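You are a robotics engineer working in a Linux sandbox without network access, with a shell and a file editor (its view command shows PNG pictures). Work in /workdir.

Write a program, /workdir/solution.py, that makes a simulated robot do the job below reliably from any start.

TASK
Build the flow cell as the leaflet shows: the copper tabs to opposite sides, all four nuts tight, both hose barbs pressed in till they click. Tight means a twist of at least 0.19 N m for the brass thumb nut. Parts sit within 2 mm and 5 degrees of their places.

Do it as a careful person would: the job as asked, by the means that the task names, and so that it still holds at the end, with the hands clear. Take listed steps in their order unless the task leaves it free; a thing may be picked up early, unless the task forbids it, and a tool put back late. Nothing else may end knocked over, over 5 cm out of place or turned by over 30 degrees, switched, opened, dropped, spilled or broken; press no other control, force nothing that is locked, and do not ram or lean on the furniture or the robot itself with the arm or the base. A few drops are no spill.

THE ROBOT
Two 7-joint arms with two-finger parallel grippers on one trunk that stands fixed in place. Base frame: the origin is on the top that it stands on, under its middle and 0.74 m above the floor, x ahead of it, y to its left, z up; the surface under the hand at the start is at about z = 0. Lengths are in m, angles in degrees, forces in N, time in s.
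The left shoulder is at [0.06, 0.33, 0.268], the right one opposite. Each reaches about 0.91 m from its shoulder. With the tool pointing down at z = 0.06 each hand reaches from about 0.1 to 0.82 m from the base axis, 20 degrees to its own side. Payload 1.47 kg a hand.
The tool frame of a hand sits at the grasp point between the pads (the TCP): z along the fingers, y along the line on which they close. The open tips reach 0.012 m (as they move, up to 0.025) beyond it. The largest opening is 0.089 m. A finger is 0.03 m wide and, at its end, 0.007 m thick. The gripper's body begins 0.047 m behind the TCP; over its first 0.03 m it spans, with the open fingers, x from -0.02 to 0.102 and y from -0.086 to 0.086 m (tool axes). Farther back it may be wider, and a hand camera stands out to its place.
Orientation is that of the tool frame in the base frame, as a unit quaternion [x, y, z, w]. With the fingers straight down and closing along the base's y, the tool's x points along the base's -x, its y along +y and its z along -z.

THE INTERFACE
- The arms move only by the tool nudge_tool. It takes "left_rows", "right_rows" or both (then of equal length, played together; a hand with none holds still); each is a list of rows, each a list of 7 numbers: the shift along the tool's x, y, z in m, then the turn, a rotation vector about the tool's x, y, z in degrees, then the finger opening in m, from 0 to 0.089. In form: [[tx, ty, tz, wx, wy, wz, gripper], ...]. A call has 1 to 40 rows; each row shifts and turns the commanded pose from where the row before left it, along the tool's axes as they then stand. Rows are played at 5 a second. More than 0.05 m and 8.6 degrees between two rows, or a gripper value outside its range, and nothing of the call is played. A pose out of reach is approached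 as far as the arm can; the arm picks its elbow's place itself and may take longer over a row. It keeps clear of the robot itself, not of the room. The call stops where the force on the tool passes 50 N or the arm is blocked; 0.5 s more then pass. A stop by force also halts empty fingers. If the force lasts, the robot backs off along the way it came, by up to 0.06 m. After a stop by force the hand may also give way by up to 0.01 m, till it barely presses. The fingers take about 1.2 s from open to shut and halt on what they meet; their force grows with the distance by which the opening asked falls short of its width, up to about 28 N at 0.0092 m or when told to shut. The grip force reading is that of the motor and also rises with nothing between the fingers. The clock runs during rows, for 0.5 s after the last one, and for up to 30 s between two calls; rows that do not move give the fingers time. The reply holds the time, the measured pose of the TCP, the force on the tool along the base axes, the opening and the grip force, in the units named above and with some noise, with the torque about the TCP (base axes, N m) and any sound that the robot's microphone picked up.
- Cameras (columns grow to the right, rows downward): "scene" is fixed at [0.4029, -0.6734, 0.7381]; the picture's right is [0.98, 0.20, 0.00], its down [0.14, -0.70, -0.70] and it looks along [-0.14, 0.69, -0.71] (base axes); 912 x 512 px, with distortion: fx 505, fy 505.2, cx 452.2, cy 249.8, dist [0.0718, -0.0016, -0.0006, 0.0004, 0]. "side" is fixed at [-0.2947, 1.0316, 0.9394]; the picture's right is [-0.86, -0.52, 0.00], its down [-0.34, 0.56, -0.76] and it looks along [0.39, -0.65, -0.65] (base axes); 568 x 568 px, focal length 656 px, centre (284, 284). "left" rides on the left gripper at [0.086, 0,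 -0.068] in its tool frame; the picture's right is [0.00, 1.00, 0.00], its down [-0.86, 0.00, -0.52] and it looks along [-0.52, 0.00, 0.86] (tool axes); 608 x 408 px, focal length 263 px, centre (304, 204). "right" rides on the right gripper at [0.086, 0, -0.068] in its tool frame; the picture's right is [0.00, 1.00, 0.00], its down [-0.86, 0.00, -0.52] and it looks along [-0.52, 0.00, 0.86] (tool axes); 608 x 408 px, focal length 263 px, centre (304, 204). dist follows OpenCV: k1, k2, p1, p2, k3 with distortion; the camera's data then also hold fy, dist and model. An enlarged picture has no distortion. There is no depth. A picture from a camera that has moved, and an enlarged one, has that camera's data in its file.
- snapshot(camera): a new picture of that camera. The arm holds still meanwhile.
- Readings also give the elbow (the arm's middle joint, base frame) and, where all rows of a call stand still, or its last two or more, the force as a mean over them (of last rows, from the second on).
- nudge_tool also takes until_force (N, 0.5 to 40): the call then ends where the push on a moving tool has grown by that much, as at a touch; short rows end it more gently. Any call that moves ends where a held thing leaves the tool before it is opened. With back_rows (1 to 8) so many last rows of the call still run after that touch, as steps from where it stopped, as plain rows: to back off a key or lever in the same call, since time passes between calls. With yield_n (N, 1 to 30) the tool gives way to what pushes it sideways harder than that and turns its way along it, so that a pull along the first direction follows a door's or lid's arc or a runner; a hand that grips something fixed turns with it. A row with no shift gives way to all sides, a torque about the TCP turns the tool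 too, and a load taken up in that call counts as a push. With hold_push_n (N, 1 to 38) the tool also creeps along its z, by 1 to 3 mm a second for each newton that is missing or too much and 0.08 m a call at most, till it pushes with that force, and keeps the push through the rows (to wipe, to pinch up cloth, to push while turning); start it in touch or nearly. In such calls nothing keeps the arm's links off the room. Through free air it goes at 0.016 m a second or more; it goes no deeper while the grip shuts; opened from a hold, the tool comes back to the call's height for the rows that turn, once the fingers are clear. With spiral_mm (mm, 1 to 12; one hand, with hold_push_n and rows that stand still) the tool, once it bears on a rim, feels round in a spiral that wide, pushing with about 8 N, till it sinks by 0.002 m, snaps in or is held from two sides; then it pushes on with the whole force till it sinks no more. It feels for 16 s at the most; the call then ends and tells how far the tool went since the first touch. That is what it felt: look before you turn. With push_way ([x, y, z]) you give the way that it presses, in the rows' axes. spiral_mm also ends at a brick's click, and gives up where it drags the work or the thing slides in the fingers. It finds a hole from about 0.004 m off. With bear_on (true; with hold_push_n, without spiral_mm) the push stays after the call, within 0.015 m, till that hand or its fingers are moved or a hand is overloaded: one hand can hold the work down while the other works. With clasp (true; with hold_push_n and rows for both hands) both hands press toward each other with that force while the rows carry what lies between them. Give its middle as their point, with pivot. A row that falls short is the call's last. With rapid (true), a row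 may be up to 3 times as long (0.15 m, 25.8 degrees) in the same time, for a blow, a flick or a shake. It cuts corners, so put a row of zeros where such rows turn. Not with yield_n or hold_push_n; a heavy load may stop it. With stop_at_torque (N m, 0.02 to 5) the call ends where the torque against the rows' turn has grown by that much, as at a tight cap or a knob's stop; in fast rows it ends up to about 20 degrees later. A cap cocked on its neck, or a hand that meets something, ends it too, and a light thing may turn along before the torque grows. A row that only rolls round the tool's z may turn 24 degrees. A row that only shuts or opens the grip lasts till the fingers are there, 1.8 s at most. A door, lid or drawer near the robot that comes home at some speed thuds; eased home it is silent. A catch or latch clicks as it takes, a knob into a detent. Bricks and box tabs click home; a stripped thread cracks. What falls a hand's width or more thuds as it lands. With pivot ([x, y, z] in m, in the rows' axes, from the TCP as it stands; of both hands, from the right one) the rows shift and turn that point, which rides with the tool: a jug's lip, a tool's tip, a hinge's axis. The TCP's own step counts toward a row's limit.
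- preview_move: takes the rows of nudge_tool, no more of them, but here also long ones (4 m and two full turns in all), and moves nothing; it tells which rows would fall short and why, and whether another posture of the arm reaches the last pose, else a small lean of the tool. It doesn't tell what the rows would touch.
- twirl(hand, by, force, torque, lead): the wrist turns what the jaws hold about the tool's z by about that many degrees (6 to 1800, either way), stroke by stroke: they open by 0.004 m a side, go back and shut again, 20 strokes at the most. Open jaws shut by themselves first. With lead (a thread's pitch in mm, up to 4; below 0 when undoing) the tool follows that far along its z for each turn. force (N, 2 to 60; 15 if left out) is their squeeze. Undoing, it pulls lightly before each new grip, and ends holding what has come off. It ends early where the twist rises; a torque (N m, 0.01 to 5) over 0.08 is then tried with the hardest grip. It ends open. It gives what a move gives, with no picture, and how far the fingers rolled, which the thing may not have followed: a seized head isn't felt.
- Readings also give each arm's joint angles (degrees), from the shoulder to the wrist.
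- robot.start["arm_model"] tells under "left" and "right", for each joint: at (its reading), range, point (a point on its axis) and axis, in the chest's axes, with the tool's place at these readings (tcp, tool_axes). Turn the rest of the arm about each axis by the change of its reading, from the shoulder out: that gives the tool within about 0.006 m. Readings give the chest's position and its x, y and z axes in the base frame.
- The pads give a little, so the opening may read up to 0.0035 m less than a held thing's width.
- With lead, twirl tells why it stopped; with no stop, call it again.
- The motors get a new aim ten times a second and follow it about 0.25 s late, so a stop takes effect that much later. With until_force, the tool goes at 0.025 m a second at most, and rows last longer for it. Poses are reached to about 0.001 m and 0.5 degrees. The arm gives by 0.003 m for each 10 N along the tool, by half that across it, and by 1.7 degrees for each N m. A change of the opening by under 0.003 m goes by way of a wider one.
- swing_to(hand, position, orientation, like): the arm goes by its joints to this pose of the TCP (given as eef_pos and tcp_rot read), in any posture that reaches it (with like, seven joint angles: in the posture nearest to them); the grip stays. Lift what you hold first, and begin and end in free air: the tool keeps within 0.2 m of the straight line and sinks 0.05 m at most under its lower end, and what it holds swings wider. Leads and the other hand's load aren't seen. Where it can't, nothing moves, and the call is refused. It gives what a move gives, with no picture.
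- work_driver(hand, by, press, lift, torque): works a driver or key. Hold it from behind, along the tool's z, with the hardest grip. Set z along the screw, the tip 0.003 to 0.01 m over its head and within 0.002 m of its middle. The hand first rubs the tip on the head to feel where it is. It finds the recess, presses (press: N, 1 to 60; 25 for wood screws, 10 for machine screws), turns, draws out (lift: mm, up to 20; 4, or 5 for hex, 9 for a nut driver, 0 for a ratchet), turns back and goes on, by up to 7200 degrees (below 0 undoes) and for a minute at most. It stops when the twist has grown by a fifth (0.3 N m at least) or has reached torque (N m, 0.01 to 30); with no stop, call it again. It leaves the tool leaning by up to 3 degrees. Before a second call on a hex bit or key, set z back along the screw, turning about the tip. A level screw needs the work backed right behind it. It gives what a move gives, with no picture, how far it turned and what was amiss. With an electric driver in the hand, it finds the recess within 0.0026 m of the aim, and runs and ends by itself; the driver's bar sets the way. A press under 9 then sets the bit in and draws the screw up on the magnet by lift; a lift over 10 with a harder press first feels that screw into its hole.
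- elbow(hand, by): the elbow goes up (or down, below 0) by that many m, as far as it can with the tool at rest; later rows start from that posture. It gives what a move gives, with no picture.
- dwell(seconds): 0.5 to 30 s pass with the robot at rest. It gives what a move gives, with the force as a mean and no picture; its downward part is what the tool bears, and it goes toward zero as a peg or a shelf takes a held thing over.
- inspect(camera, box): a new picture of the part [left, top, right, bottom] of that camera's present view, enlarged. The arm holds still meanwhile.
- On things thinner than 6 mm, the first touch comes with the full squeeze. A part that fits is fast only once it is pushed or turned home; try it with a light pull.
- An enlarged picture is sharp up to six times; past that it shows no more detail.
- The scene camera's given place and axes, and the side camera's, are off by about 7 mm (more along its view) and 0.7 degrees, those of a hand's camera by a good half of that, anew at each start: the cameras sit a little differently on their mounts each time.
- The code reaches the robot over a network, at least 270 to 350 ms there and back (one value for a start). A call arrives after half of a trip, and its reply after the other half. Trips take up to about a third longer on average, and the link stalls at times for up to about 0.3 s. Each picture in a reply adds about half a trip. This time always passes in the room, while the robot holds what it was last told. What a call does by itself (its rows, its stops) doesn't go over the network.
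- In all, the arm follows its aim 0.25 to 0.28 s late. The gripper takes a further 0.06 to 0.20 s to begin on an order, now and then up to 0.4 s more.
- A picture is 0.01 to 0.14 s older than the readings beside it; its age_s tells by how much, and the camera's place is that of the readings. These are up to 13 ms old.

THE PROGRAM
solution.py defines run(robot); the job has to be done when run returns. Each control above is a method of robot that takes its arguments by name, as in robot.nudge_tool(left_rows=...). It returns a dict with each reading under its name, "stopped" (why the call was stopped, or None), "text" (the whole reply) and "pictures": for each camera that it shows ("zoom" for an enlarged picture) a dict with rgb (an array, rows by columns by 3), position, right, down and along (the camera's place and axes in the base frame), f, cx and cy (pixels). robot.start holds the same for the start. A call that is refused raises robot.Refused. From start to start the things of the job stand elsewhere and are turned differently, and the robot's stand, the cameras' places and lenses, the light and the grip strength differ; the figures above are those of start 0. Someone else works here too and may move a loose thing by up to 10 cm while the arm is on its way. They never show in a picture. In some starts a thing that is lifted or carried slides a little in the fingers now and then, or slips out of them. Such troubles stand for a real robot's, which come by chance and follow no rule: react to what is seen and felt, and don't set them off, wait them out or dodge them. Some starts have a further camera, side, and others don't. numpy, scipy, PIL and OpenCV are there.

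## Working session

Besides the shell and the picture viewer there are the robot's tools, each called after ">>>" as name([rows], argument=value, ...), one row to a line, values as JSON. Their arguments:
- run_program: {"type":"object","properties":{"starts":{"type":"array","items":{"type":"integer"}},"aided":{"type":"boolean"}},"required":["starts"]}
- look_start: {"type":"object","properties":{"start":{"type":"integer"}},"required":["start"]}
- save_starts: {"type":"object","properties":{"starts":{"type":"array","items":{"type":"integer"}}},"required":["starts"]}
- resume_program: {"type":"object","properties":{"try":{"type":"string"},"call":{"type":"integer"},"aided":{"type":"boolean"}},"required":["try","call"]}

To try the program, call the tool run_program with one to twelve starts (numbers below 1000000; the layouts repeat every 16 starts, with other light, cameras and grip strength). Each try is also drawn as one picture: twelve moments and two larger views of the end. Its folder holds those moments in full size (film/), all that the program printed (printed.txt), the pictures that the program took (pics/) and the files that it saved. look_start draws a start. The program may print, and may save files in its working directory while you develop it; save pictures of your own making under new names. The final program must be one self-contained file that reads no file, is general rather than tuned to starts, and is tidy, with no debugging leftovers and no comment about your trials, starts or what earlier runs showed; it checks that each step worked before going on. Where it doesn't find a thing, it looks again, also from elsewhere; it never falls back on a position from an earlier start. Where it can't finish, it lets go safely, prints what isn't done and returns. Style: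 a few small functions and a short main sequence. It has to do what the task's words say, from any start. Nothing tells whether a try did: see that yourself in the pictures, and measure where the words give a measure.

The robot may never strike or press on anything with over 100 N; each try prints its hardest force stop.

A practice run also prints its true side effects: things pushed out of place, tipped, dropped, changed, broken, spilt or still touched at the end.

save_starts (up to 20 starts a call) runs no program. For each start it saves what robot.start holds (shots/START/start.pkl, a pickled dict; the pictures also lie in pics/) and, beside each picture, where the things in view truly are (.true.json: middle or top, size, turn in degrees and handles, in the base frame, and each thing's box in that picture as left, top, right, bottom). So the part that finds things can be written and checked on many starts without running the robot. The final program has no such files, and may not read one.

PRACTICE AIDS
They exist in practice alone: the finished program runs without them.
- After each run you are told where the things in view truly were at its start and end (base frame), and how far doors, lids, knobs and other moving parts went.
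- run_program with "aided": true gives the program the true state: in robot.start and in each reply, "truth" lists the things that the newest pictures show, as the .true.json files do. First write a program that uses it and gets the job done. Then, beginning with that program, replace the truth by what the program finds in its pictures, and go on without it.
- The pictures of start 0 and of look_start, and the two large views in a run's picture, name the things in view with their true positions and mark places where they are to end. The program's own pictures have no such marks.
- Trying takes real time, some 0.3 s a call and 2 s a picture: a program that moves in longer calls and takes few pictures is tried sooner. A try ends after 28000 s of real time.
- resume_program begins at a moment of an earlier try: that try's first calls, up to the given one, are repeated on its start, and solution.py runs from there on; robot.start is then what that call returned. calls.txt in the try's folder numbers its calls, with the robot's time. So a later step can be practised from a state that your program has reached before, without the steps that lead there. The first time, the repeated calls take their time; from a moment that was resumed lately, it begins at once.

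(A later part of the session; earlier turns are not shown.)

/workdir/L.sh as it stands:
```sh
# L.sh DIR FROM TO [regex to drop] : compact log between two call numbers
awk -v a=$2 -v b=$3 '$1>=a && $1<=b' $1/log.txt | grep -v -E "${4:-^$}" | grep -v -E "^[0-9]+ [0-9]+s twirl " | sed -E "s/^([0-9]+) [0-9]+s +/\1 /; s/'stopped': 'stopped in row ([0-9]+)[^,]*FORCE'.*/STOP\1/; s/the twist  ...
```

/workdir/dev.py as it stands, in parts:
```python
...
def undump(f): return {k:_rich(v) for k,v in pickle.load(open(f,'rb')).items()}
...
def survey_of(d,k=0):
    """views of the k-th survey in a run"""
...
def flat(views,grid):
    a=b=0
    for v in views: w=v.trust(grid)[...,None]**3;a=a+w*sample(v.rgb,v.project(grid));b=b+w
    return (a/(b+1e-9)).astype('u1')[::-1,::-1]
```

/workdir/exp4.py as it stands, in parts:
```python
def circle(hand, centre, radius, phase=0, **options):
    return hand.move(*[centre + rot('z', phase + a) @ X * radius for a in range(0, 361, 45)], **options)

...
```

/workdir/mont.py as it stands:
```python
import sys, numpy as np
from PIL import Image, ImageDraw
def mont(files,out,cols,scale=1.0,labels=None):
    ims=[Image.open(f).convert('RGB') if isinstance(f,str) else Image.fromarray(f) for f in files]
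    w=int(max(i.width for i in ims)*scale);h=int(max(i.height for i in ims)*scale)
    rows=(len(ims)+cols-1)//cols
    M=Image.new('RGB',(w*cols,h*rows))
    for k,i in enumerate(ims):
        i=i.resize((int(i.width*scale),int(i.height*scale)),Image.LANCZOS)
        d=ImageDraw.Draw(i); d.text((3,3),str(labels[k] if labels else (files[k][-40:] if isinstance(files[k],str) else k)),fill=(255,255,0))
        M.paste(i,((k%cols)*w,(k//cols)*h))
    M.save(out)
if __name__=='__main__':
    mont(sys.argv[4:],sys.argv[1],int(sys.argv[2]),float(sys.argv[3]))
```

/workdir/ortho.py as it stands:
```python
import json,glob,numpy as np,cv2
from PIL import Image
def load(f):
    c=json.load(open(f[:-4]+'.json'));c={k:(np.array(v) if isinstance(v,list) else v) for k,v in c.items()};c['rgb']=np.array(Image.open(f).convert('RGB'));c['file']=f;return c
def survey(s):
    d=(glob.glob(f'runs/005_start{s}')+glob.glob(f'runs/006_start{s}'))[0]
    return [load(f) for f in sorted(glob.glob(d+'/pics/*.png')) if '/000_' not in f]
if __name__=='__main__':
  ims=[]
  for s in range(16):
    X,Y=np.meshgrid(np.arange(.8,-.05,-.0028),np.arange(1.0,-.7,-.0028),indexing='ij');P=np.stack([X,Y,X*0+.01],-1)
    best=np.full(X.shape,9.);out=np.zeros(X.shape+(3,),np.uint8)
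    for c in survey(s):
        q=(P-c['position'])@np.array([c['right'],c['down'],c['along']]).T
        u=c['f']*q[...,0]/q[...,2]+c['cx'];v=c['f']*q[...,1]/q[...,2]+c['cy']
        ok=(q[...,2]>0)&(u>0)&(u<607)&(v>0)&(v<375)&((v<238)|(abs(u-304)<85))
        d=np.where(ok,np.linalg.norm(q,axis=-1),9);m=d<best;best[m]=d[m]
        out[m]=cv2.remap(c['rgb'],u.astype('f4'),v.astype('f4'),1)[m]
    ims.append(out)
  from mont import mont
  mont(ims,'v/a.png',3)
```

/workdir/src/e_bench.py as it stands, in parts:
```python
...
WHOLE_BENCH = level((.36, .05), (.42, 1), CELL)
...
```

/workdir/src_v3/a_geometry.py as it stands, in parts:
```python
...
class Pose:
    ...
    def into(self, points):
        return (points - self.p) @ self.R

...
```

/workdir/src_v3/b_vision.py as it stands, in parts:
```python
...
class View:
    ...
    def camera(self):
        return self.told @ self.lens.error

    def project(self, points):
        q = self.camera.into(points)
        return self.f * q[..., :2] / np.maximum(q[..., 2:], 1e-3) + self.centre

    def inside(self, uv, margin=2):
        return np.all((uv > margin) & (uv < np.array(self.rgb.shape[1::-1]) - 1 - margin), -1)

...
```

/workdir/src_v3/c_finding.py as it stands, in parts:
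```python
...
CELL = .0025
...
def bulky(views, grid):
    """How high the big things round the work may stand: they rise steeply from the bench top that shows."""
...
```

```bash
cd /workdir && W=200 sh L.sh runs/025_start31 675 835 '^[0-9]+ [0-9]+s +[lr] (nudge 2 |elbow)|mark|cell|early|hover|excess' | head -150
```

```text
675 l nudge 11 {uf5} (341.4 427.0 102.8 y39.3 t14.7) F [ 0. -0.2 0.6] w14.7/26 J [-9 -11 -13 149 2 56 16] {STOP10
675 reseated (-52.5 -33.0 74.4 y-80.0 t0.1)
677 l nudge 4 (344.0 429.0 115.6 y39.3 t14.7) F [ 0.5 0.3 -0.4] w21.8/0 
679 ==== washer (380.0 287.5 13.0 y0.0 t0.0)
681 l nudge 7 (445.3 341.7 168.1 y40.2 t10.9) F [-0.3 -0.1 0.1] w88.8/0 J [-2 -5 -3 132 7 63 32] 
682 sighted washer [(372.5 285.0 0.0 y0.0 t0.0) (472.5 292.5 0.0 y0.0 t0.0) (390.0 295.0 13.0 y0.0 t0.0)]
685 l nudge 14 (435.1 231.4 154.3 y-40.1 t11.0) F [ 0.2 -0.6 0.1] w88.8/0 J [10 -2 7 131 -4 62 -21] 
686 sighted washer [(382.5 290.0 13.0 y0.0 t0.0) (437.5 382.5 0.0 y0.0 t0.0) (445.0 362.5 13.0 y0.0 t0.0)]
687 measured [[(380.0 290.7 10.7 y-82.8 t0.0) 0.972 washer] [(375.2 291.2 0.5 y-6.5 t17.1) 0.422 barb]]
687 plan left 0.000 (0.0 0.0 26.0 y60.0 t0.0) 0.016 True (380.0 290.7 36.7 y-22.8 t0.0)
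689 l nudge 6 (380.1 292.1 112.2 y-23.0 t0.2) F [ 0.7 -0.6 0.5] w26.6/0 J [5 -18 2 156 0 42 -17] 
691 l nudge 3 (380.8 292.3 60.1 y-23.0 t0.3) F [-0.9 -0.1 0.9] w26.1/0 
692 l nudge 6 {uf4} (380.5 290.3 42.0 y-22.6 t0.2) F [ 0.2 -0.4 -0.6] w26.1/0 J [5 -5 2 159 0 25 -15] 
693 l nudge 7 {uf4} (380.7 290.5 36.8 y-22.6 t0.2) F [-0.1 -0.3 0. ] w26.1/0 J [5 -4 2 159 0 24 -15] 
695 l nudge 4 (380.2 290.7 46.8 y-22.6 t0.2) F [ 0.6 -0.2 0.3] w16.0/26 
698 l nudge 18 (344.1 534.2 138.3 y89.9 t0.2) F [ 0.1 0. -0.5] w16.0/26 J [-30 -16 -5 149 -2 46 56] 
700 l nudge 3 {uf6} (343.9 535.2 126.5 y90.4 t0.2) F [ 0.2 -0.7 -0.1] w16.0/26 
703 l nudge 10 {uf8} (343.2 535.3 121.2 y89.8 t0.3) F [-0.3 -0.1 0. ] w16.0/26 J [-30 -14 -6 151 -2 43 55] {STOP9
703 entry (52.8 -33.7 95.1 y-60.3 t0.1)
704 l nudge 32 (342.5 533.3 114.8 y90.4 t0.3) F [ 1.5 -0.5 0.1] w16.0/26 J [-30 -13 -6 151 -2 42 56] 
704 rubbed (50.6 -33.0 88.7 y-59.7 t0.3)
705 l nudge 5 {uf10} (342.8 533.1 112.5 y90.4 t0.1) F [ 0.3 0.2 -0.8] w16.0/26 J [-30 -13 -6 151 -2 41 56] {STOP4
706 l nudge 17 {uf5} (342.8 533.2 112.6 y90.4 t0.1) F [-0.8 -1.5 0.7] w16.0/26 J [-30 -13 -6 151 -2 41 56] {STOP3
706 seated (52.3 -33.5 86.5 y-59.7 t0.1) False
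707 l nudge 37 (342.3 533.6 106.8 y89.7 t0.4) F [ 2.5 -5.9 -0.1] w16.0/26 J [-30 -12 -6 152 -1 40 55] 
708 l nudge 11 {uf5} (342.5 533.4 99.7 y89.9 t0.3) F [ 0.7 -1. 1.1] w16.0/26 J [-30 -11 -6 152 -2 38 55] {STOP11
708 reseated (52.5 -33.3 73.6 y-60.2 t0.2)
710 l nudge 4 (342.3 533.1 113.2 y89.8 t0.3) F [ 0.3 0.4 -0.4] w22.1/0 
712 ==== washer (435.0 377.5 0.0 y0.0 t0.0)
714 l nudge 7 (449.8 458.8 155.8 y80.0 t11.0) F [-0.2 -0.4 -0.9] w88.6/0 J [-21 -2 -2 130 11 58 51] 
715 sighted washer [(437.5 382.5 0.0 y0.0 t0.0) (462.5 442.5 0.0 y0.0 t0.0) (380.0 355.0 0.0 y0.0 t0.0)]
718 l nudge 18 (501.6 330.2 157.5 y-40.1 t11.1) F [ 0.4 -0.6 -0.3] w88.6/0 J [-8 6 11 120 -9 63 -32] 
719 sighted washer [(465.0 445.0 13.0 y0.0 t0.0) (437.5 387.5 0.0 y0.0 t0.0) (475.0 305.0 13.0 y0.0 t0.0)]
720 measured [[(437.0 382.8 -0.5 y-10.1 t0.0) 0.972 washer] [(432.9 388.1 -9.4 y-43.8 t31.4) 0.394 barb]]
720 plan left 0.000 (0.0 0.0 26.0 y-75.0 t0.0) 0.016 True (437.0 382.8 25.5 y-85.1 t0.0)
722 l nudge 9 (437.3 381.7 99.3 y-85.2 t0.1) F [ 0.3 -0.5 0.5] w26.2/0 J [-12 -4 4 146 1 39 -94] 
724 l nudge 3 (436.9 382.4 48.5 y-85.2 t0.2) F [ 1.2 0.3 -0.2] w26.2/0 
725 l nudge 6 {uf4} (437.7 383.1 30.9 y-85.2 t0.1) F [ 1.2 0.5 -0.3] w26.2/0 J [-12 7 4 147 -1 26 -93] 
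726 l nudge 7 {uf4} (436.8 383.0 25.2 y-85.2 t0.1) F [-0.9 0. -0.2] w26.2/0 J [-12 8 4 148 -1 25 -93] 
728 l nudge 3 (436.7 383.0 34.6 y-84.7 t0.1) F [-0.5 0.5 0.6] w16.1/26 
731 l nudge 19 (275.5 427.7 137.8 y35.2 t0.2) F [ 0.2 -0.1 0. ] w16.1/26 J [-35 -45 12 168 10 56 3] 
733 l nudge 3 {uf6} (278.5 428.7 126.0 y35.0 t0.2) F [-0.4 0.5 -0.3] w16.1/26 
736 l nudge 9 {uf8} (279.6 430.3 120.2 y35.6 t0.3) F [ 0.2 0.4 -0.3] w16.1/26 J [-35 -41 12 170 10 51 4] {STOP8
736 entry (-51.8 32.3 94.4 y20.4 t0.1)
737 l nudge 32 (277.9 429.4 115.7 y35.2 t0.1) F [0.6 1. 1.2] w15.0/26 J [-34 -40 12 170 10 50 3] 
737 rubbed (-52.8 34.1 89.9 y20.0 t0.1)
738 l nudge 5 {uf10} (278.1 429.1 111.1 y35.2 t0.2) F [ 0.5 1.2 -1.5] w15.0/26 J [-34 -40 12 171 10 48 3] {STOP5
739 l nudge 16 {uf5} (278.1 429.0 110.6 y35.2 t0.2) F [-0.4 -0.3 -0.2] w15.0/25 J [-34 -40 12 171 10 48 3] {STOP4
739 seated (-52.8 33.0 84.8 y20.0 t0.0) False
740 l nudge 37 (278.5 428.9 105.5 y35.2 t0.1) F [-3. 0.1 -1.1] w15.0/26 J [-34 -38 12 171 10 47 4] 
741 l nudge 9 {uf5} (278.2 428.9 100.5 y35.2 t0.2) F [-1.6 -0.5 -0.3] w15.0/26 J [-34 -38 12 172 10 46 4] {STOP8
741 reseated (-52.9 32.9 74.7 y20.0 t0.0)
743 l nudge 4 (277.4 428.9 113.9 y35.2 t0.2) F [-0.1 -0.6 -0.2] w21.9/0 
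745 ==== nut (622.5 190.0 0.0 y0.0 t0.0)
747 l nudge 17 (558.9 245.0 158.2 y139.9 t11.0) F [-0.2 -0.6 0.1] w88.6/0 J [-37 8 46 125 0 40 148] 
748 sighted nut [(622.5 190.0 0.0 y0.0 t0.0) (530.0 177.5 0.0 y0.0 t0.0) (605.0 200.0 13.0 y0.0 t0.0)]
751 l nudge 38 (558.5 137.4 157.9 y-140.1 t11.0) F [0.6 0.1 0.4] w88.6/0 J [-41 48 84 109 -62 75 -78] 
752 sighted nut [(622.5 190.0 0.0 y0.0 t0.0) (530.0 180.0 0.0 y0.0 t0.0) (462.5 285.0 0.0 y0.0 t0.0)]
753 measured [[(621.3 190.9 -0.2 y-14.4 t0.0) 0.946 nut]]
753 plan left 0.000 (0.0 0.0 32.4 y120.0 t0.0) 0.026 True (621.3 190.9 32.2 y105.6 t0.0)
755 l nudge 34 (621.5 190.7 107.4 y105.5 t0.3) F [ 0.5 -0.5 -0.2] w35.5/0 J [-18 34 39 99 -25 56 135] 
757 l nudge 3 (621.3 190.5 56.0 y105.4 t0.2) F [ 1.8 0.3 -0.4] w35.5/0 
758 l nudge 6 {uf4} (621.1 190.8 37.7 y105.4 t0.2) F [-0.8 0.2 0.8] w35.5/0 J [-16 41 35 100 -30 49 139] 
759 l nudge 7 {uf4} (620.7 190.5 31.3 y105.9 t0.3) F [ 0.2 -0.1 0.3] w35.5/0 J [-16 42 35 100 -31 48 139] 
761 l nudge 4 (621.2 190.9 41.2 y105.9 t0.3) F [-0.1 -0.5 0. ] w26.0/26 
764 l nudge 33 (275.9 534.9 142.2 y-129.6 t0.3) F [-0.8 0.3 -0.2] w26.0/26 J [-47 -28 4 158 3 50 -175] 
766 l nudge 3 {uf6} (276.1 533.0 130.8 y-129.6 t0.3) F [ 0. -0.3 0.1] w26.0/26 
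769 l nudge 9 {uf8} (276.3 532.1 120.3 y-129.6 t0.3) F [ 1.1 0.6 -0.3] w26.0/26 J [-44 -25 0 160 1 45 -173] {STOP9
769 entry (52.4 32.9 88.6 y20.0 t0.0)
770 l nudge 6 {uf5} (276.3 532.1 120.3 y-129.6 t0.3) F [ 0.6 -0.3 0. ] w26.0/26 J [-44 -25 0 160 1 45 -173] {STOP4
770 seated (52.4 33.2 88.6 y20.0 t0.0) False
772 l nudge 4 (275.9 532.4 135.4 y-129.6 t0.3) F [ 0.3 -0.4 0.3] w32.2/0 
774 ==== nut (530.0 177.5 0.0 y0.0 t0.0)
776 l nudge 15 (489.1 105.7 158.3 y-120.1 t10.8) F [ 0.7 0.2 -0.7] w88.6/0 J [-22 14 57 119 -27 57 -70] 
777 sighted nut [(532.5 180.0 0.0 y0.0 t0.0) (522.5 162.5 13.0 y0.0 t0.0) (470.0 282.5 0.0 y0.0 t0.0)]
780 l nudge 36 (469.7 233.4 157.6 y139.9 t10.9) F [ 0.7 0. -0.9] w88.6/0 J [-28 -12 39 142 21 40 136] 
781 sighted nut [(532.5 180.0 0.0 y0.0 t0.0) (470.0 282.5 0.0 y0.0 t0.0) (467.5 262.5 13.0 y0.0 t0.0)]
782 measured [[(531.0 179.6 -0.4 y36.3 t0.0) 0.856 nut]]
782 plan left 0.000 (0.0 0.0 32.4 y75.0 t0.0) 0.026 True (531.0 179.6 32.0 y111.3 t0.0)
784 l nudge 7 (531.4 179.7 107.0 y111.3 t0.1) F [-0.2 -0.5 -0.8] w35.4/0 J [-22 18 41 121 -16 47 141] 
786 l nudge 3 (532.1 178.5 56.1 y111.3 t0.1) F [-0.6 -0.4 0. ] w35.4/0 
787 l nudge 6 {uf4} (530.5 179.3 36.2 y111.3 t0.1) F [ 0. 0.4 -0.5] w35.4/0 J [-18 27 36 122 -26 38 148] 
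788 l nudge 6 {uf4} (530.8 179.4 32.9 y111.3 t0.1) F [ 0.9 -0.3 -0.1] w35.4/0 J [-18 28 36 122 -27 38 148] 
790 l nudge 4 (530.8 179.7 43.0 y111.3 t0.1) F [ 0. 1.5 -1. ] w25.3/26 
793 l nudge 27 (341.9 427.6 144.1 y-74.2 t0.2) F [ 0.5 0.2 -0.4] w25.3/25 J [-36 -29 17 157 10 51 -102] 
795 l nudge 3 {uf6} (343.8 426.3 134.3 y-74.7 t0.2) F [ 0.4 -0.5 -0.5] w25.3/26 
798 l nudge 10 {uf8} (343.1 427.8 122.7 y-74.6 t0.2) F [-0.3 -0.8 0.5] w25.3/26 J [-36 -25 17 159 10 46 -102] 
798 entry (-52.2 -32.9 89.9 y119.9 t0.0)
799 l nudge 7 {uf5} (342.7 427.9 120.8 y-74.6 t0.2) F [0.5 0.8 0. ] w25.3/26 J [-36 -25 17 159 10 46 -102] {STOP3
799 seated (-52.3 -32.8 88.0 y119.9 t0.0) False
801 l nudge 4 (342.4 427.8 134.5 y-74.6 t0.2) F [-0.4 -0.6 -0.5] w31.2/0 
803 ==== nut (437.5 580.0 0.0 y0.0 t0.0)
805 l nudge 7 (450.7 499.1 157.7 y-79.6 t10.8) F [-1.2 0.5 1.7] w88.6/0 J [-40 -4 21 135 -12 48 -91] 
806 sighted nut [(412.5 590.0 0.0 y0.0 t0.0) (417.5 570.0 13.0 y0.0 t0.0) (277.5 440.0 13.0 y0.0 t0.0)]
809 l nudge 36 (330.7 591.5 158.1 y-180.0 t10.8) F [-1. -0.4 -0.1] w88.6/0 J [-64 -18 16 149 19 43 118] 
810 sighted nut [(415.0 587.5 0.0 y0.0 t0.0) (395.0 587.5 13.0 y0.0 t0.0)]
811 measured [[(413.4 588.2 -0.7 y108.9 t0.0) 0.879 nut]]
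811 plan left 0.000 (0.0 0.0 32.4 y45.0 t0.0) 0.026 True (413.4 588.2 31.7 y153.9 t0.0)
813 l nudge 7 (414.2 587.4 107.0 y153.8 t0.0) F [-1. 0.3 0. ] w35.3/0 J [-59 5 23 134 -3 42 120] 
815 l nudge 3 (413.7 588.8 55.4 y153.8 t0.0) F [ 0.2 0.2 -0.5] w35.3/0 
816 l nudge 6 {uf4} (414.0 588.1 35.3 y153.8 t0.0) F [ 0. -0.1 0. ] w35.3/0 J [-59 16 22 135 -12 31 126] 
817 l nudge 6 {uf4} (414.1 588.8 31.9 y153.8 t0.0) F [-0.3 -0.4 -1.1] w35.3/0 J [-59 16 22 135 -12 30 126] 
819 l nudge 4 (414.0 588.9 42.1 y153.8 t0.0) F [-0.3 -0.3 -0.2] w25.1/26 
822 l nudge 28 (340.8 532.5 145.3 y-44.8 t0.1) F [-0.1 -0.3 -0.6] w25.1/26 J [-50 -18 15 149 6 48 -85] 
824 l nudge 3 {uf6} (343.3 530.9 133.1 y-45.2 t0.1) F [-1.1 0.6 0. ] w25.1/26 
827 l nudge 10 {uf8} (343.5 531.6 121.5 y-45.0 t0.3) F [-2.9 0.8 -0.2] w25.1/26 J [-50 -14 15 150 5 44 -84] 
827 entry (52.9 -32.5 88.8 y180.0 t0.2)
828 l nudge 6 {uf5} (343.1 531.9 120.6 y-45.0 t0.2) F [-0.2 0.1 0.3] w25.1/26 J [-50 -14 15 151 5 43 -84] {STOP2
828 seated (52.7 -32.7 87.9 y180.0 t0.1) False
830 l nudge 4 (344.1 531.6 134.4 y-45.0 t0.2) F [-0.4 0.4 0.4] w31.8/0 
832 ==== nut (435.0 560.0 13.0 y0.0 t0.0)
834 l nudge 7 (476.1 488.5 170.6 y-59.8 t10.7) F [0.5 1.1 0.1] w89.0/0 J [-42 1 26 126 -13 56 -68] 
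835 sighted nut [(592.5 502.5 13.0 y0.0 t0.0) (575.0 467.5 0.0 y0.0 t0.0)]
```

```bash
cd /workdir && cat > t8.py <<'E'
from dev import *
ims=[]
for f in sorted(glob.glob('runs/025_start31/d0[678]*.pkl')):
    d=undump(f)
    for v in d.get('wide',[])[-2:]:
        uv=v.project(np.array([[.42,.455,.01]]))[0]
        if v.inside(uv,25) and v.camera.into(np.array([.42,.455,.01]))[2]>0:
            im=v.rgb.copy()
            for p,c in(((.4625,.445,0),(0,255,0)),((.375,.46,0),(255,0,0))):
                u,w=v.project(np.array([p]))[0];cv2.circle(im,(int(u),int(w)),14,c,1)
            cv2.putText(im,os.path.basename(f),(5,20),0,.6,(255,0,0),2);ims.append(im)
print(len(ims))
ims=ims[-12:]
while len(ims)%4: ims.append(ims[0]*0)
cv2.imwrite('v/a.png',cv2.resize(np.vstack([np.hstack(ims[i:i+4]) for i in range(0,len(ims),4)]),None,fx=.8,fy=.8)[...,::-1])
E
python3 t8.py
```

```text
15
```

View /workdir/v/a.png

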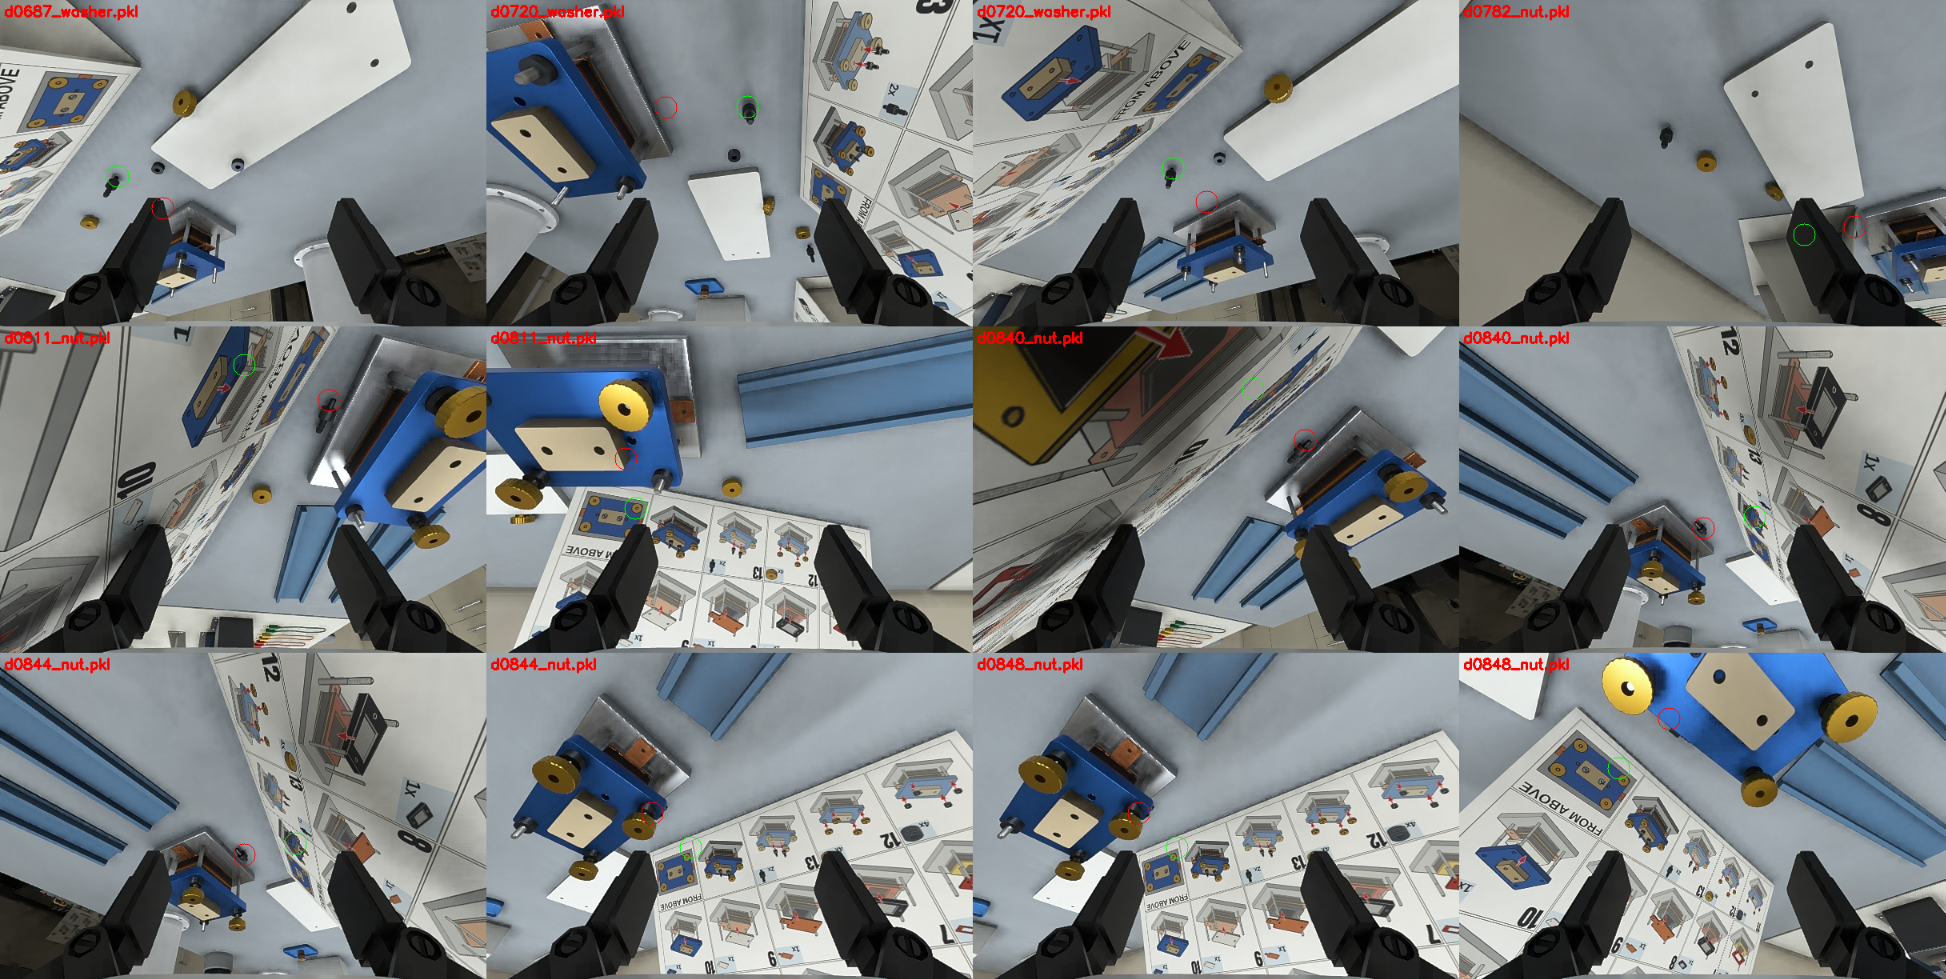

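```bash
cd /workdir && ls runs/025_start31 | grep -v -E '^[kd][0-9]'; ls runs/025_start31/film; W=260 sh L.sh runs/025_start31 743 783; grep -h "leant\|met \|bump\|touch" runs/025_start*/log.txt | cut -c1-260 | head -40
```

```text
calls.txt
clock.txt
film
film.png
log.txt
pics
printed.txt
solution.py
truth.txt
00_0s.png
01_62s.png
02_161s.png
03_268s.png
04_550s.png
05_845s.png
06_1157s.png
07_1432s.png
08_2002s.png
09_2580s.png
10_3339s.png
11_3526s.png
743 l nudge 4 (277.4 428.9 113.9 y35.2 t0.2) F [-0.1 -0.6 -0.2] w21.9/0 
744 l nudge 2 (278.5 429.9 154.7 y35.2 t0.2) F [ 0. 0.9 -0.5] w21.9/0 
745 mark (309.5 480.9 63.8 y90.3 t0.0) 0.871
745 cell washer (-52.5 33.0 76.2 y20.0 t0.0) 0.809 world (276.7 428.2 76.2 y110.3 t0.0) moved 1.260
745 excess 1.246
745 ==== nut (622.5 190.0 0.0 y0.0 t0.0)
747 l nudge 17 (558.9 245.0 158.2 y139.9 t11.0) F [-0.2 -0.6 0.1] w88.6/0 J [-37 8 46 125 0 40 148] 
748 sighted nut [(622.5 190.0 0.0 y0.0 t0.0) (530.0 177.5 0.0 y0.0 t0.0) (605.0 200.0 13.0 y0.0 t0.0)]
751 l nudge 38 (558.5 137.4 157.9 y-140.1 t11.0) F [0.6 0.1 0.4] w88.6/0 J [-41 48 84 109 -62 75 -78] 
752 sighted nut [(622.5 190.0 0.0 y0.0 t0.0) (530.0 180.0 0.0 y0.0 t0.0) (462.5 285.0 0.0 y0.0 t0.0)]
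753 measured [[(621.3 190.9 -0.2 y-14.4 t0.0) 0.946 nut]]
753 excess inf
753 plan left 0.000 (0.0 0.0 32.4 y120.0 t0.0) 0.026 True (621.3 190.9 32.2 y105.6 t0.0)
755 l nudge 34 (621.5 190.7 107.4 y105.5 t0.3) F [ 0.5 -0.5 -0.2] w35.5/0 J [-18 34 39 99 -25 56 135] 
756 hover (621.9 190.8 0.4 y-14.4 t0.1) 1.000
757 l nudge 3 (621.3 190.5 56.0 y105.4 t0.2) F [ 1.8 0.3 -0.4] w35.5/0 
758 l nudge 6 {uf4} (621.1 190.8 37.7 y105.4 t0.2) F [-0.8 0.2 0.8] w35.5/0 J [-16 41 35 100 -30 49 139] 
759 l nudge 7 {uf4} (620.7 190.5 31.3 y105.9 t0.3) F [ 0.2 -0.1 0.3] w35.5/0 J [-16 42 35 100 -31 48 139] 
759 early -0.907
760 l nudge 2 (620.8 190.4 31.5 y105.9 t0.3) F [ 0.5 -0.4 0.4] w26.0/26 
761 l nudge 4 (621.2 190.9 41.2 y105.9 t0.3) F [-0.1 -0.5 0. ] w26.0/26 
762 l nudge 2 (621.9 190.5 71.4 y105.9 t0.3) F [ 0.1 -0.4 -0.7] w26.0/26 
764 l nudge 33 (275.9 534.9 142.2 y-129.6 t0.3) F [-0.8 0.3 -0.2] w26.0/26 J [-47 -28 4 158 3 50 -175] 
765 mark (309.2 480.0 63.5 y90.5 t0.0) 0.882
765 cell nut (55.1 33.4 110.5 y19.9 t1.0) 0.945 world (275.4 534.9 110.5 y110.4 t1.0) moved 0.553
766 l nudge 3 {uf6} (276.1 533.0 130.8 y-129.6 t0.3) F [ 0. -0.3 0.1] w26.0/26 
767 mark (309.1 480.1 63.6 y90.5 t0.0) 0.886
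767 cell nut (53.3 33.1 99.1 y20.0 t0.9) 0.927 world (275.6 533.2 99.1 y110.4 t0.9) moved 0.164
768 l nudge 2 (276.2 532.2 127.9 y-129.6 t0.3) F [ 0. -0.5 -0.9] w26.0/26 
769 l nudge 9 {uf8} (276.3 532.1 120.3 y-129.6 t0.3) F [ 1.1 0.6 -0.3] w26.0/26 J [-44 -25 0 160 1 45 -173] {STOP9
769 entry (52.4 32.9 88.6 y20.0 t0.0)
770 l nudge 6 {uf5} (276.3 532.1 120.3 y-129.6 t0.3) F [ 0.6 -0.3 0. ] w26.0/26 J [-44 -25 0 160 1 45 -173] {STOP4
770 seated (52.4 33.2 88.6 y20.0 t0.0) False
771 l nudge 2 (276.3 532.1 120.3 y-129.6 t0.3) F [-0.8 0. 0.5] w32.2/0 
772 l nudge 4 (275.9 532.4 135.4 y-129.6 t0.3) F [ 0.3 -0.4 0.3] w32.2/0 
773 l nudge 2 (276.7 532.6 175.5 y-129.6 t0.3) F [ 0.6 -0.7 -0.5] w32.2/0 
774 mark (309.0 479.9 63.3 y90.5 t0.0) 0.884
774 cell nut (52.3 33.1 88.8 y20.0 t0.0) 0.855 world (275.5 531.9 88.8 y110.5 t0.0) moved 0.223
774 excess 0.154
774 ==== nut (530.0 177.5 0.0 y0.0 t0.0)
776 l nudge 15 (489.1 105.7 158.3 y-120.1 t10.8) F [ 0.7 0.2 -0.7] w88.6/0 J [-22 14 57 119 -27 57 -70] 
777 sighted nut [(532.5 180.0 0.0 y0.0 t0.0) (522.5 162.5 13.0 y0.0 t0.0) (470.0 282.5 0.0 y0.0 t0.0)]
780 l nudge 36 (469.7 233.4 157.6 y139.9 t10.9) F [ 0.7 0. -0.9] w88.6/0 J [-28 -12 39 142 21 40 136] 
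781 sighted nut [(532.5 180.0 0.0 y0.0 t0.0) (470.0 282.5 0.0 y0.0 t0.0) (467.5 262.5 13.0 y0.0 t0.0)]
782 measured [[(531.0 179.6 -0.4 y36.3 t0.0) 0.856 nut]]
782 excess inf
782 plan left 0.000 (0.0 0.0 32.4 y75.0 t0.0) 0.026 True (531.0 179.6 32.0 y111.3 t0.0)
923 1682s     l nudge 20  (539.3 286.6 88.6 y147.0 t36.9) F [ 0.9  0.2 -0.1] w35.8/0 J [0 42 2 82 7 93 153] {'the left wrist leant on something, up to 4 N': ''} 
925 1687s     l nudge 19 {'until_force': 4} (500.6 278.4 35.4 y146.9 t36.9) F [-0.1 -0.1  1.1] w35.8/0 J [-1 39 4 95 7 82 153] {'stopped': 'stopped in row 19 (left hand): FORCE', 'the left wrist leant on something, up to 7 N': '', 'stopped in row 19 (left hand
```

View /workdir/runs/025_start31/film.png

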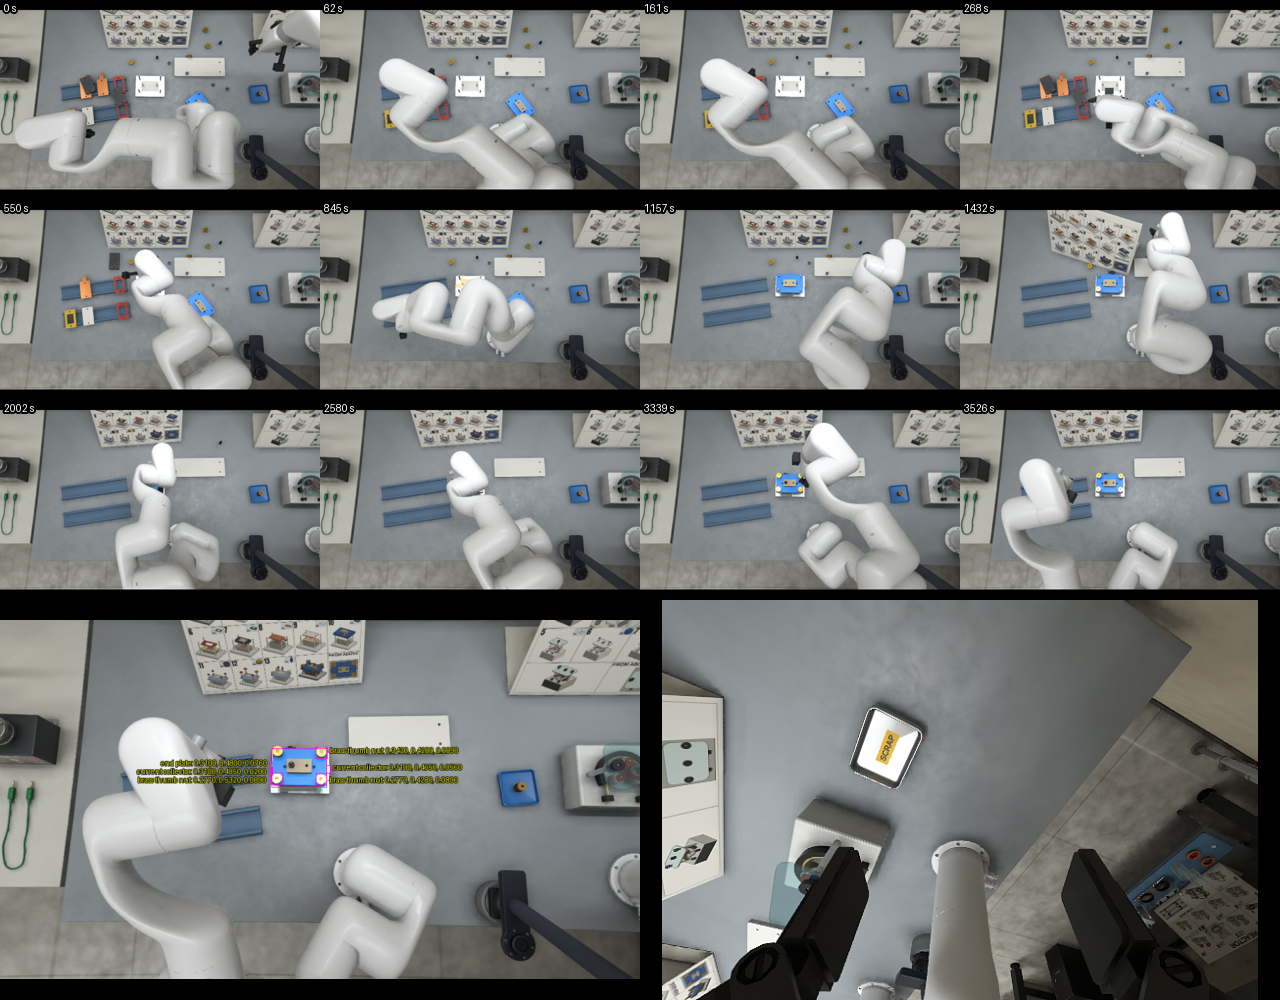

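```bash
cd /workdir && cat > t8.py <<'E'
from dev import *
import sys
ims=[]
for s,k in ((31,0),(31,2),(26,0),(23,0)):
    vs=survey_of(f'runs/025_start{s}',k)
    im=flat(vs,WHOLE_BENCH).copy();h=bulky(vs,WHOLE_BENCH)[::-1,::-1]
    for lev,c in((.001,(255,0,0)),(.1,(255,255,0)),(.2,(0,255,0))):
        cs,_=cv2.findContours(np.uint8(h>lev),cv2.RETR_LIST,cv2.CHAIN_APPROX_NONE);cv2.drawContours(im,cs,-1,c,1)
    for x in np.arange(0,.8,.1):
        r=int((.78-x)/CELL);cv2.putText(im,'%.1f'%x,(0,r),0,.4,(255,255,255));im[r,::8]=255
    for y in np.arange(-.9,1.05,.1):
        c=int((1.05-y)/CELL);cv2.putText(im,'%.1f'%y,(c,330),0,.4,(255,255,255));im[::8,c]=255
    ims.append(im)
cv2.imwrite('v/a.png',cv2.resize(np.vstack([np.hstack(ims[:2]),np.hstack(ims[2:])]),None,fx=1.2,fy=1.2)[...,::-1])
E
python3 t8.py; sed -n '747p;751p;755p;764p' runs/025_start31/calls.txt | cut -c1-300; ls runs/025_start31/pics | head -5
```

```text
747 1366.1 s nudge_tool
751 1375.9 s nudge_tool
755 1386.0 s nudge_tool
764 1404.8 s nudge_tool
000_left.json
000_left.png
000_right.json
000_right.png
000_scene.jsonTraceback (most recent call last):
  File "/workdir/t8.py", line 5, in <module>
    vs=survey_of(f'runs/025_start{s}',k)
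  File "/workdir/dev.py", line 56, in survey_of
    lens[name].tint=np.median(np.concatenate([v.bench_samples() for v in out if v.name==name]),0)[:2]
                              ~~~~~~~~~~~~~~^^^^^^^^^^^^^^^^^^^^^^^^^^^^^^^^^^^^^^^^^^^^^^^^^^
ValueError: need at least one array to concatenate
```

View /workdir/v/a.png

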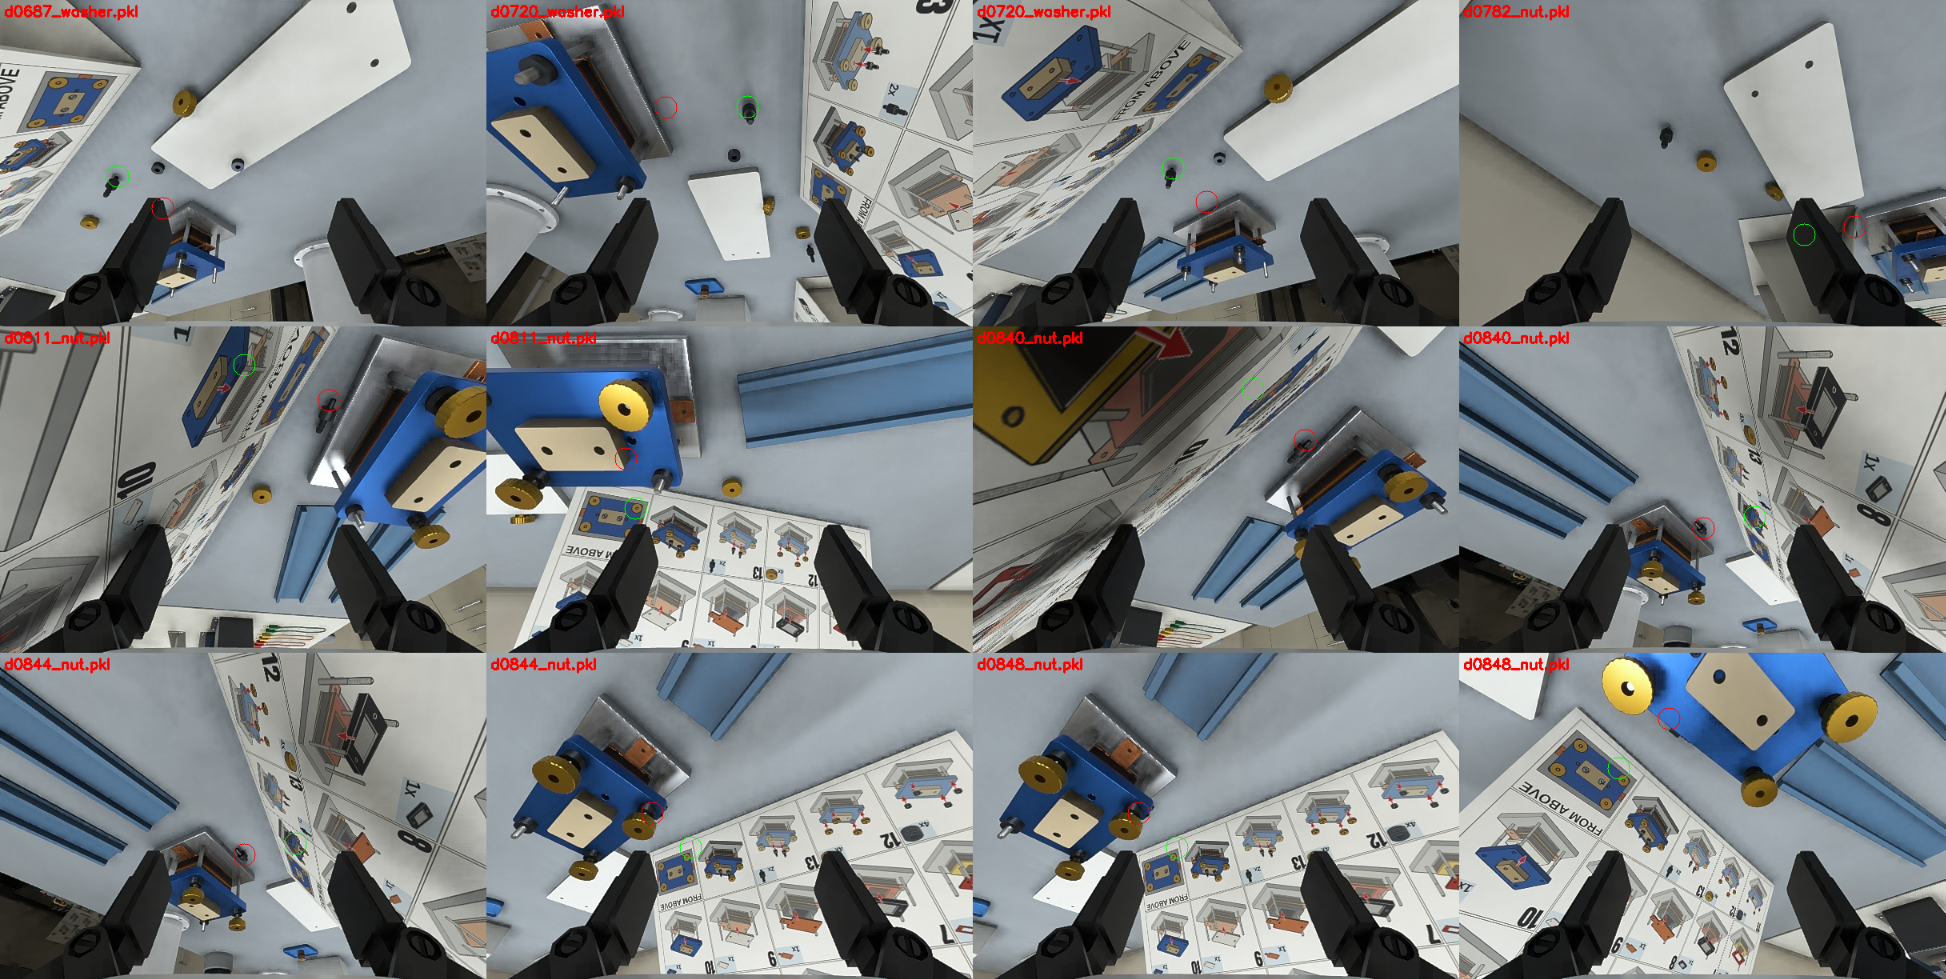

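```bash
cd /workdir && grep " wall " runs/025_start31/log.txt | head -5; sed -i 's/((31,0),(31,2),(26,0),(23,0))/((31,0),(31,2),(26,0),(23,0)) if 0 else ((31,0),(31,3),(26,0),(23,0))/' t8.py && python3 t8.py
```

```text
47 75s wall 0.723
107 178s wall 0.723
142 243s wall 0.735
235 413s wall 0.733
235 413s wall 0.733
```

View /workdir/v/a.png

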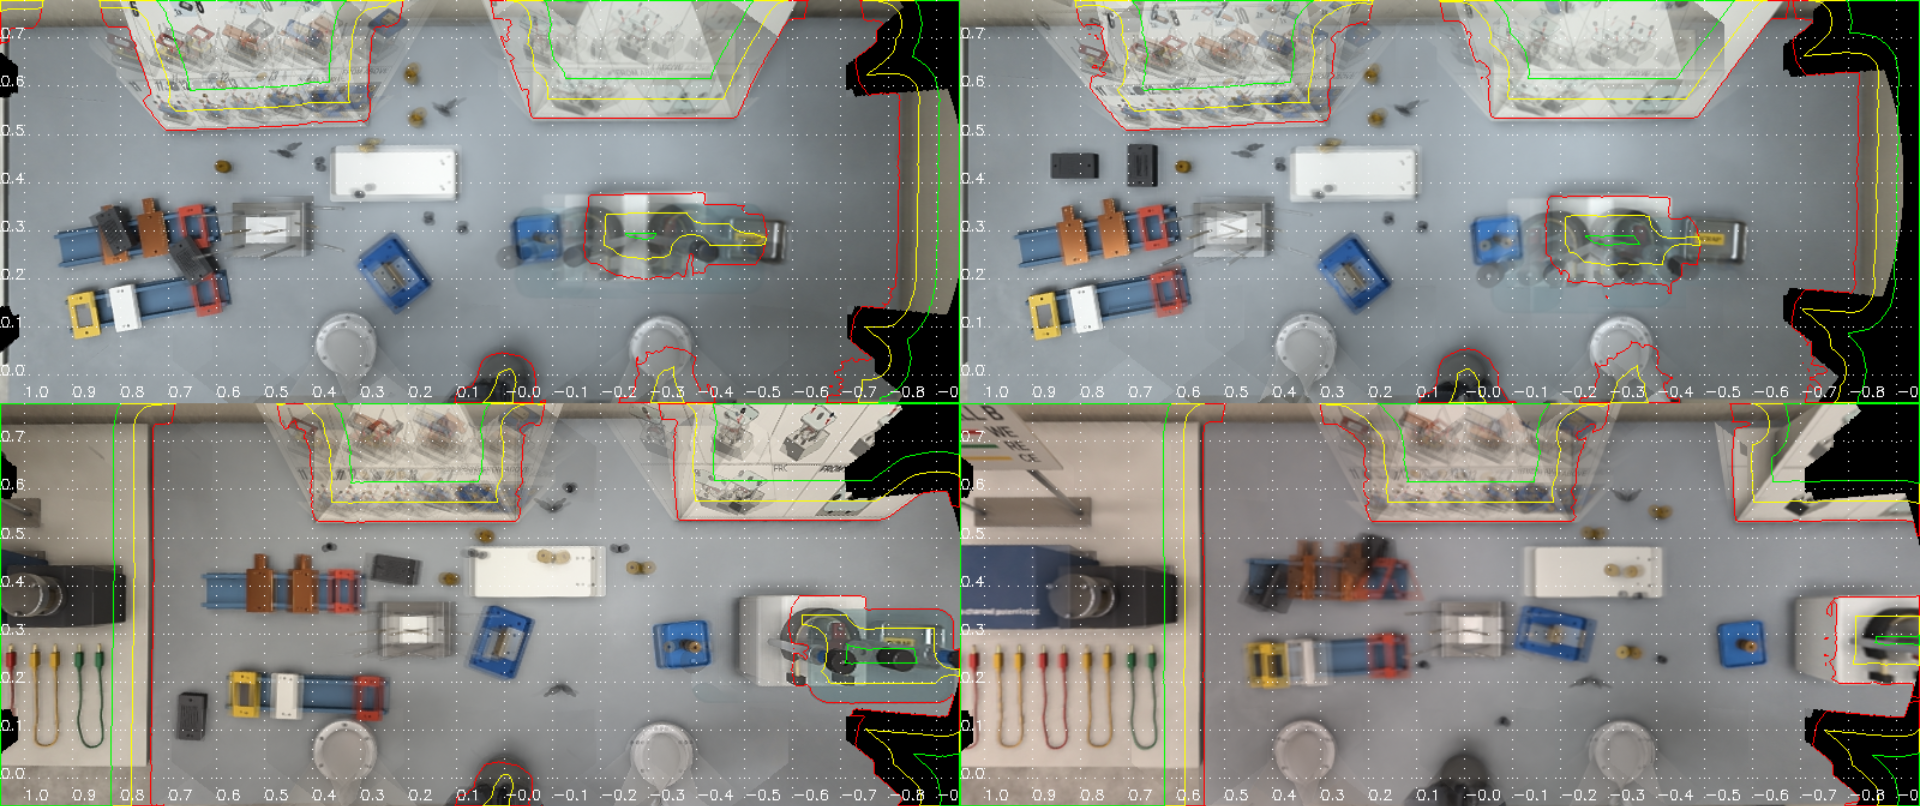

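```bash
cd /workdir && python3 - <<'E'
from mont import mont
import glob
mont(sorted(glob.glob('runs/025_start31/film/*.png'))[:2]+sorted(glob.glob('runs/025_start31/film/*.png'))[6:8]+['runs/025_start31/pics/000_scene.png','runs/025_start31/pics/000_left.png'],'v/a.png',2,1.0)
E
W=220 sh L.sh runs/025_start31 1 50
```

```text
2 r nudge 34 (195.2 -621.5 347.8 y-64.9 t0.1) F [-0.6 -0.5 -0.2] w88.6/0 J [-35 -33 -21 125 -12 86 12] 
4 l nudge 40 (359.3 -117.2 310.2 y-89.8 t9.9) F [ 0.7 -0.3 0.1] w89.1/0 J [18 31 59 75 -28 98 -16] 
5 l nudge 1 (359.3 -116.8 310.4 y-89.8 t9.9) F [-0.1 0.1 0.1] w89.1/0 
8 l nudge 8 (359.3 83.3 309.1 y-90.3 t10.0) F [ 0.5 -0.6 -1. ] w89.1/0 J [-17 -22 52 116 8 84 -60] 
11 l nudge 8 (359.1 280.4 311.4 y-90.3 t10.0) F [0.8 0. 0.3] w89.1/0 J [-16 -37 24 133 4 82 -87] 
14 l nudge 9 (358.0 484.2 308.7 y-89.8 t9.7) F [-0.2 0.4 0.2] w89.1/0 J [-26 -31 4 134 -7 74 -111] 
17 l nudge 8 (359.9 682.3 309.8 y-89.9 t9.9) F [0.9 0.2 0. ] w89.1/0 J [-32 -10 -14 115 -10 67 -132] 
20 l nudge 26 (360.7 616.8 311.7 y90.0 t10.1) F [0.2 0. 0.7] w89.1/0 J [-36 -6 -11 109 6 85 42] 
23 l nudge 8 (361.4 418.1 310.2 y89.9 t9.9) F [ 0.5 0.6 -0.6] w89.1/0 J [-31 -30 6 130 12 84 62] 
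26 l nudge 9 (361.4 216.0 312.7 y90.1 t9.9) F [-0.1 0.4 -0.7] w89.1/0 J [-22 -38 26 133 26 83 86] 
29 l nudge 15 (195.8 621.9 348.1 y65.3 t0.1) F [1.2 0. 0. ] w89.1/0 J [-31 -34 -24 125 -13 87 14] 
31 r nudge 23 (360.9 17.4 309.5 y89.9 t9.8) F [-0.3 0.3 -1.3] w88.6/0 J [23 3 30 99 -7 86 -36] 
34 r nudge 8 (359.7 -182.8 310.2 y89.9 t9.8) F [-0.8 -0.8 -0.2] w88.6/0 J [15 -25 14 126 -3 83 -62] 
37 r nudge 8 (360.2 -383.6 309.4 y89.9 t9.8) F [0.6 0.6 0.1] w88.6/0 J [7 -35 -7 135 -14 80 -86] 
40 r nudge 26 (361.5 -517.2 309.9 y-89.7 t10.0) F [-0.3 -0.1 -0.6] w88.6/0 J [-30 -19 -6 122 6 83 53] 
43 r nudge 8 (359.5 -317.3 309.7 y-89.7 t9.8) F [0.6 0. 0.2] w88.6/0 J [-23 -36 13 135 18 83 74] 
46 r nudge 8 (358.3 -116.6 309.7 y-89.7 t9.8) F [-0.3 0. -0.3] w88.6/0 J [-16 -34 35 129 29 78 100] 
47 wall 0.723
49 r nudge 19 (195.6 -621.2 347.3 y-65.1 t0.2) F [-0.3 0.2 0.4] w88.6/0 J [-27 -35 -26 125 -15 87 16] 
```

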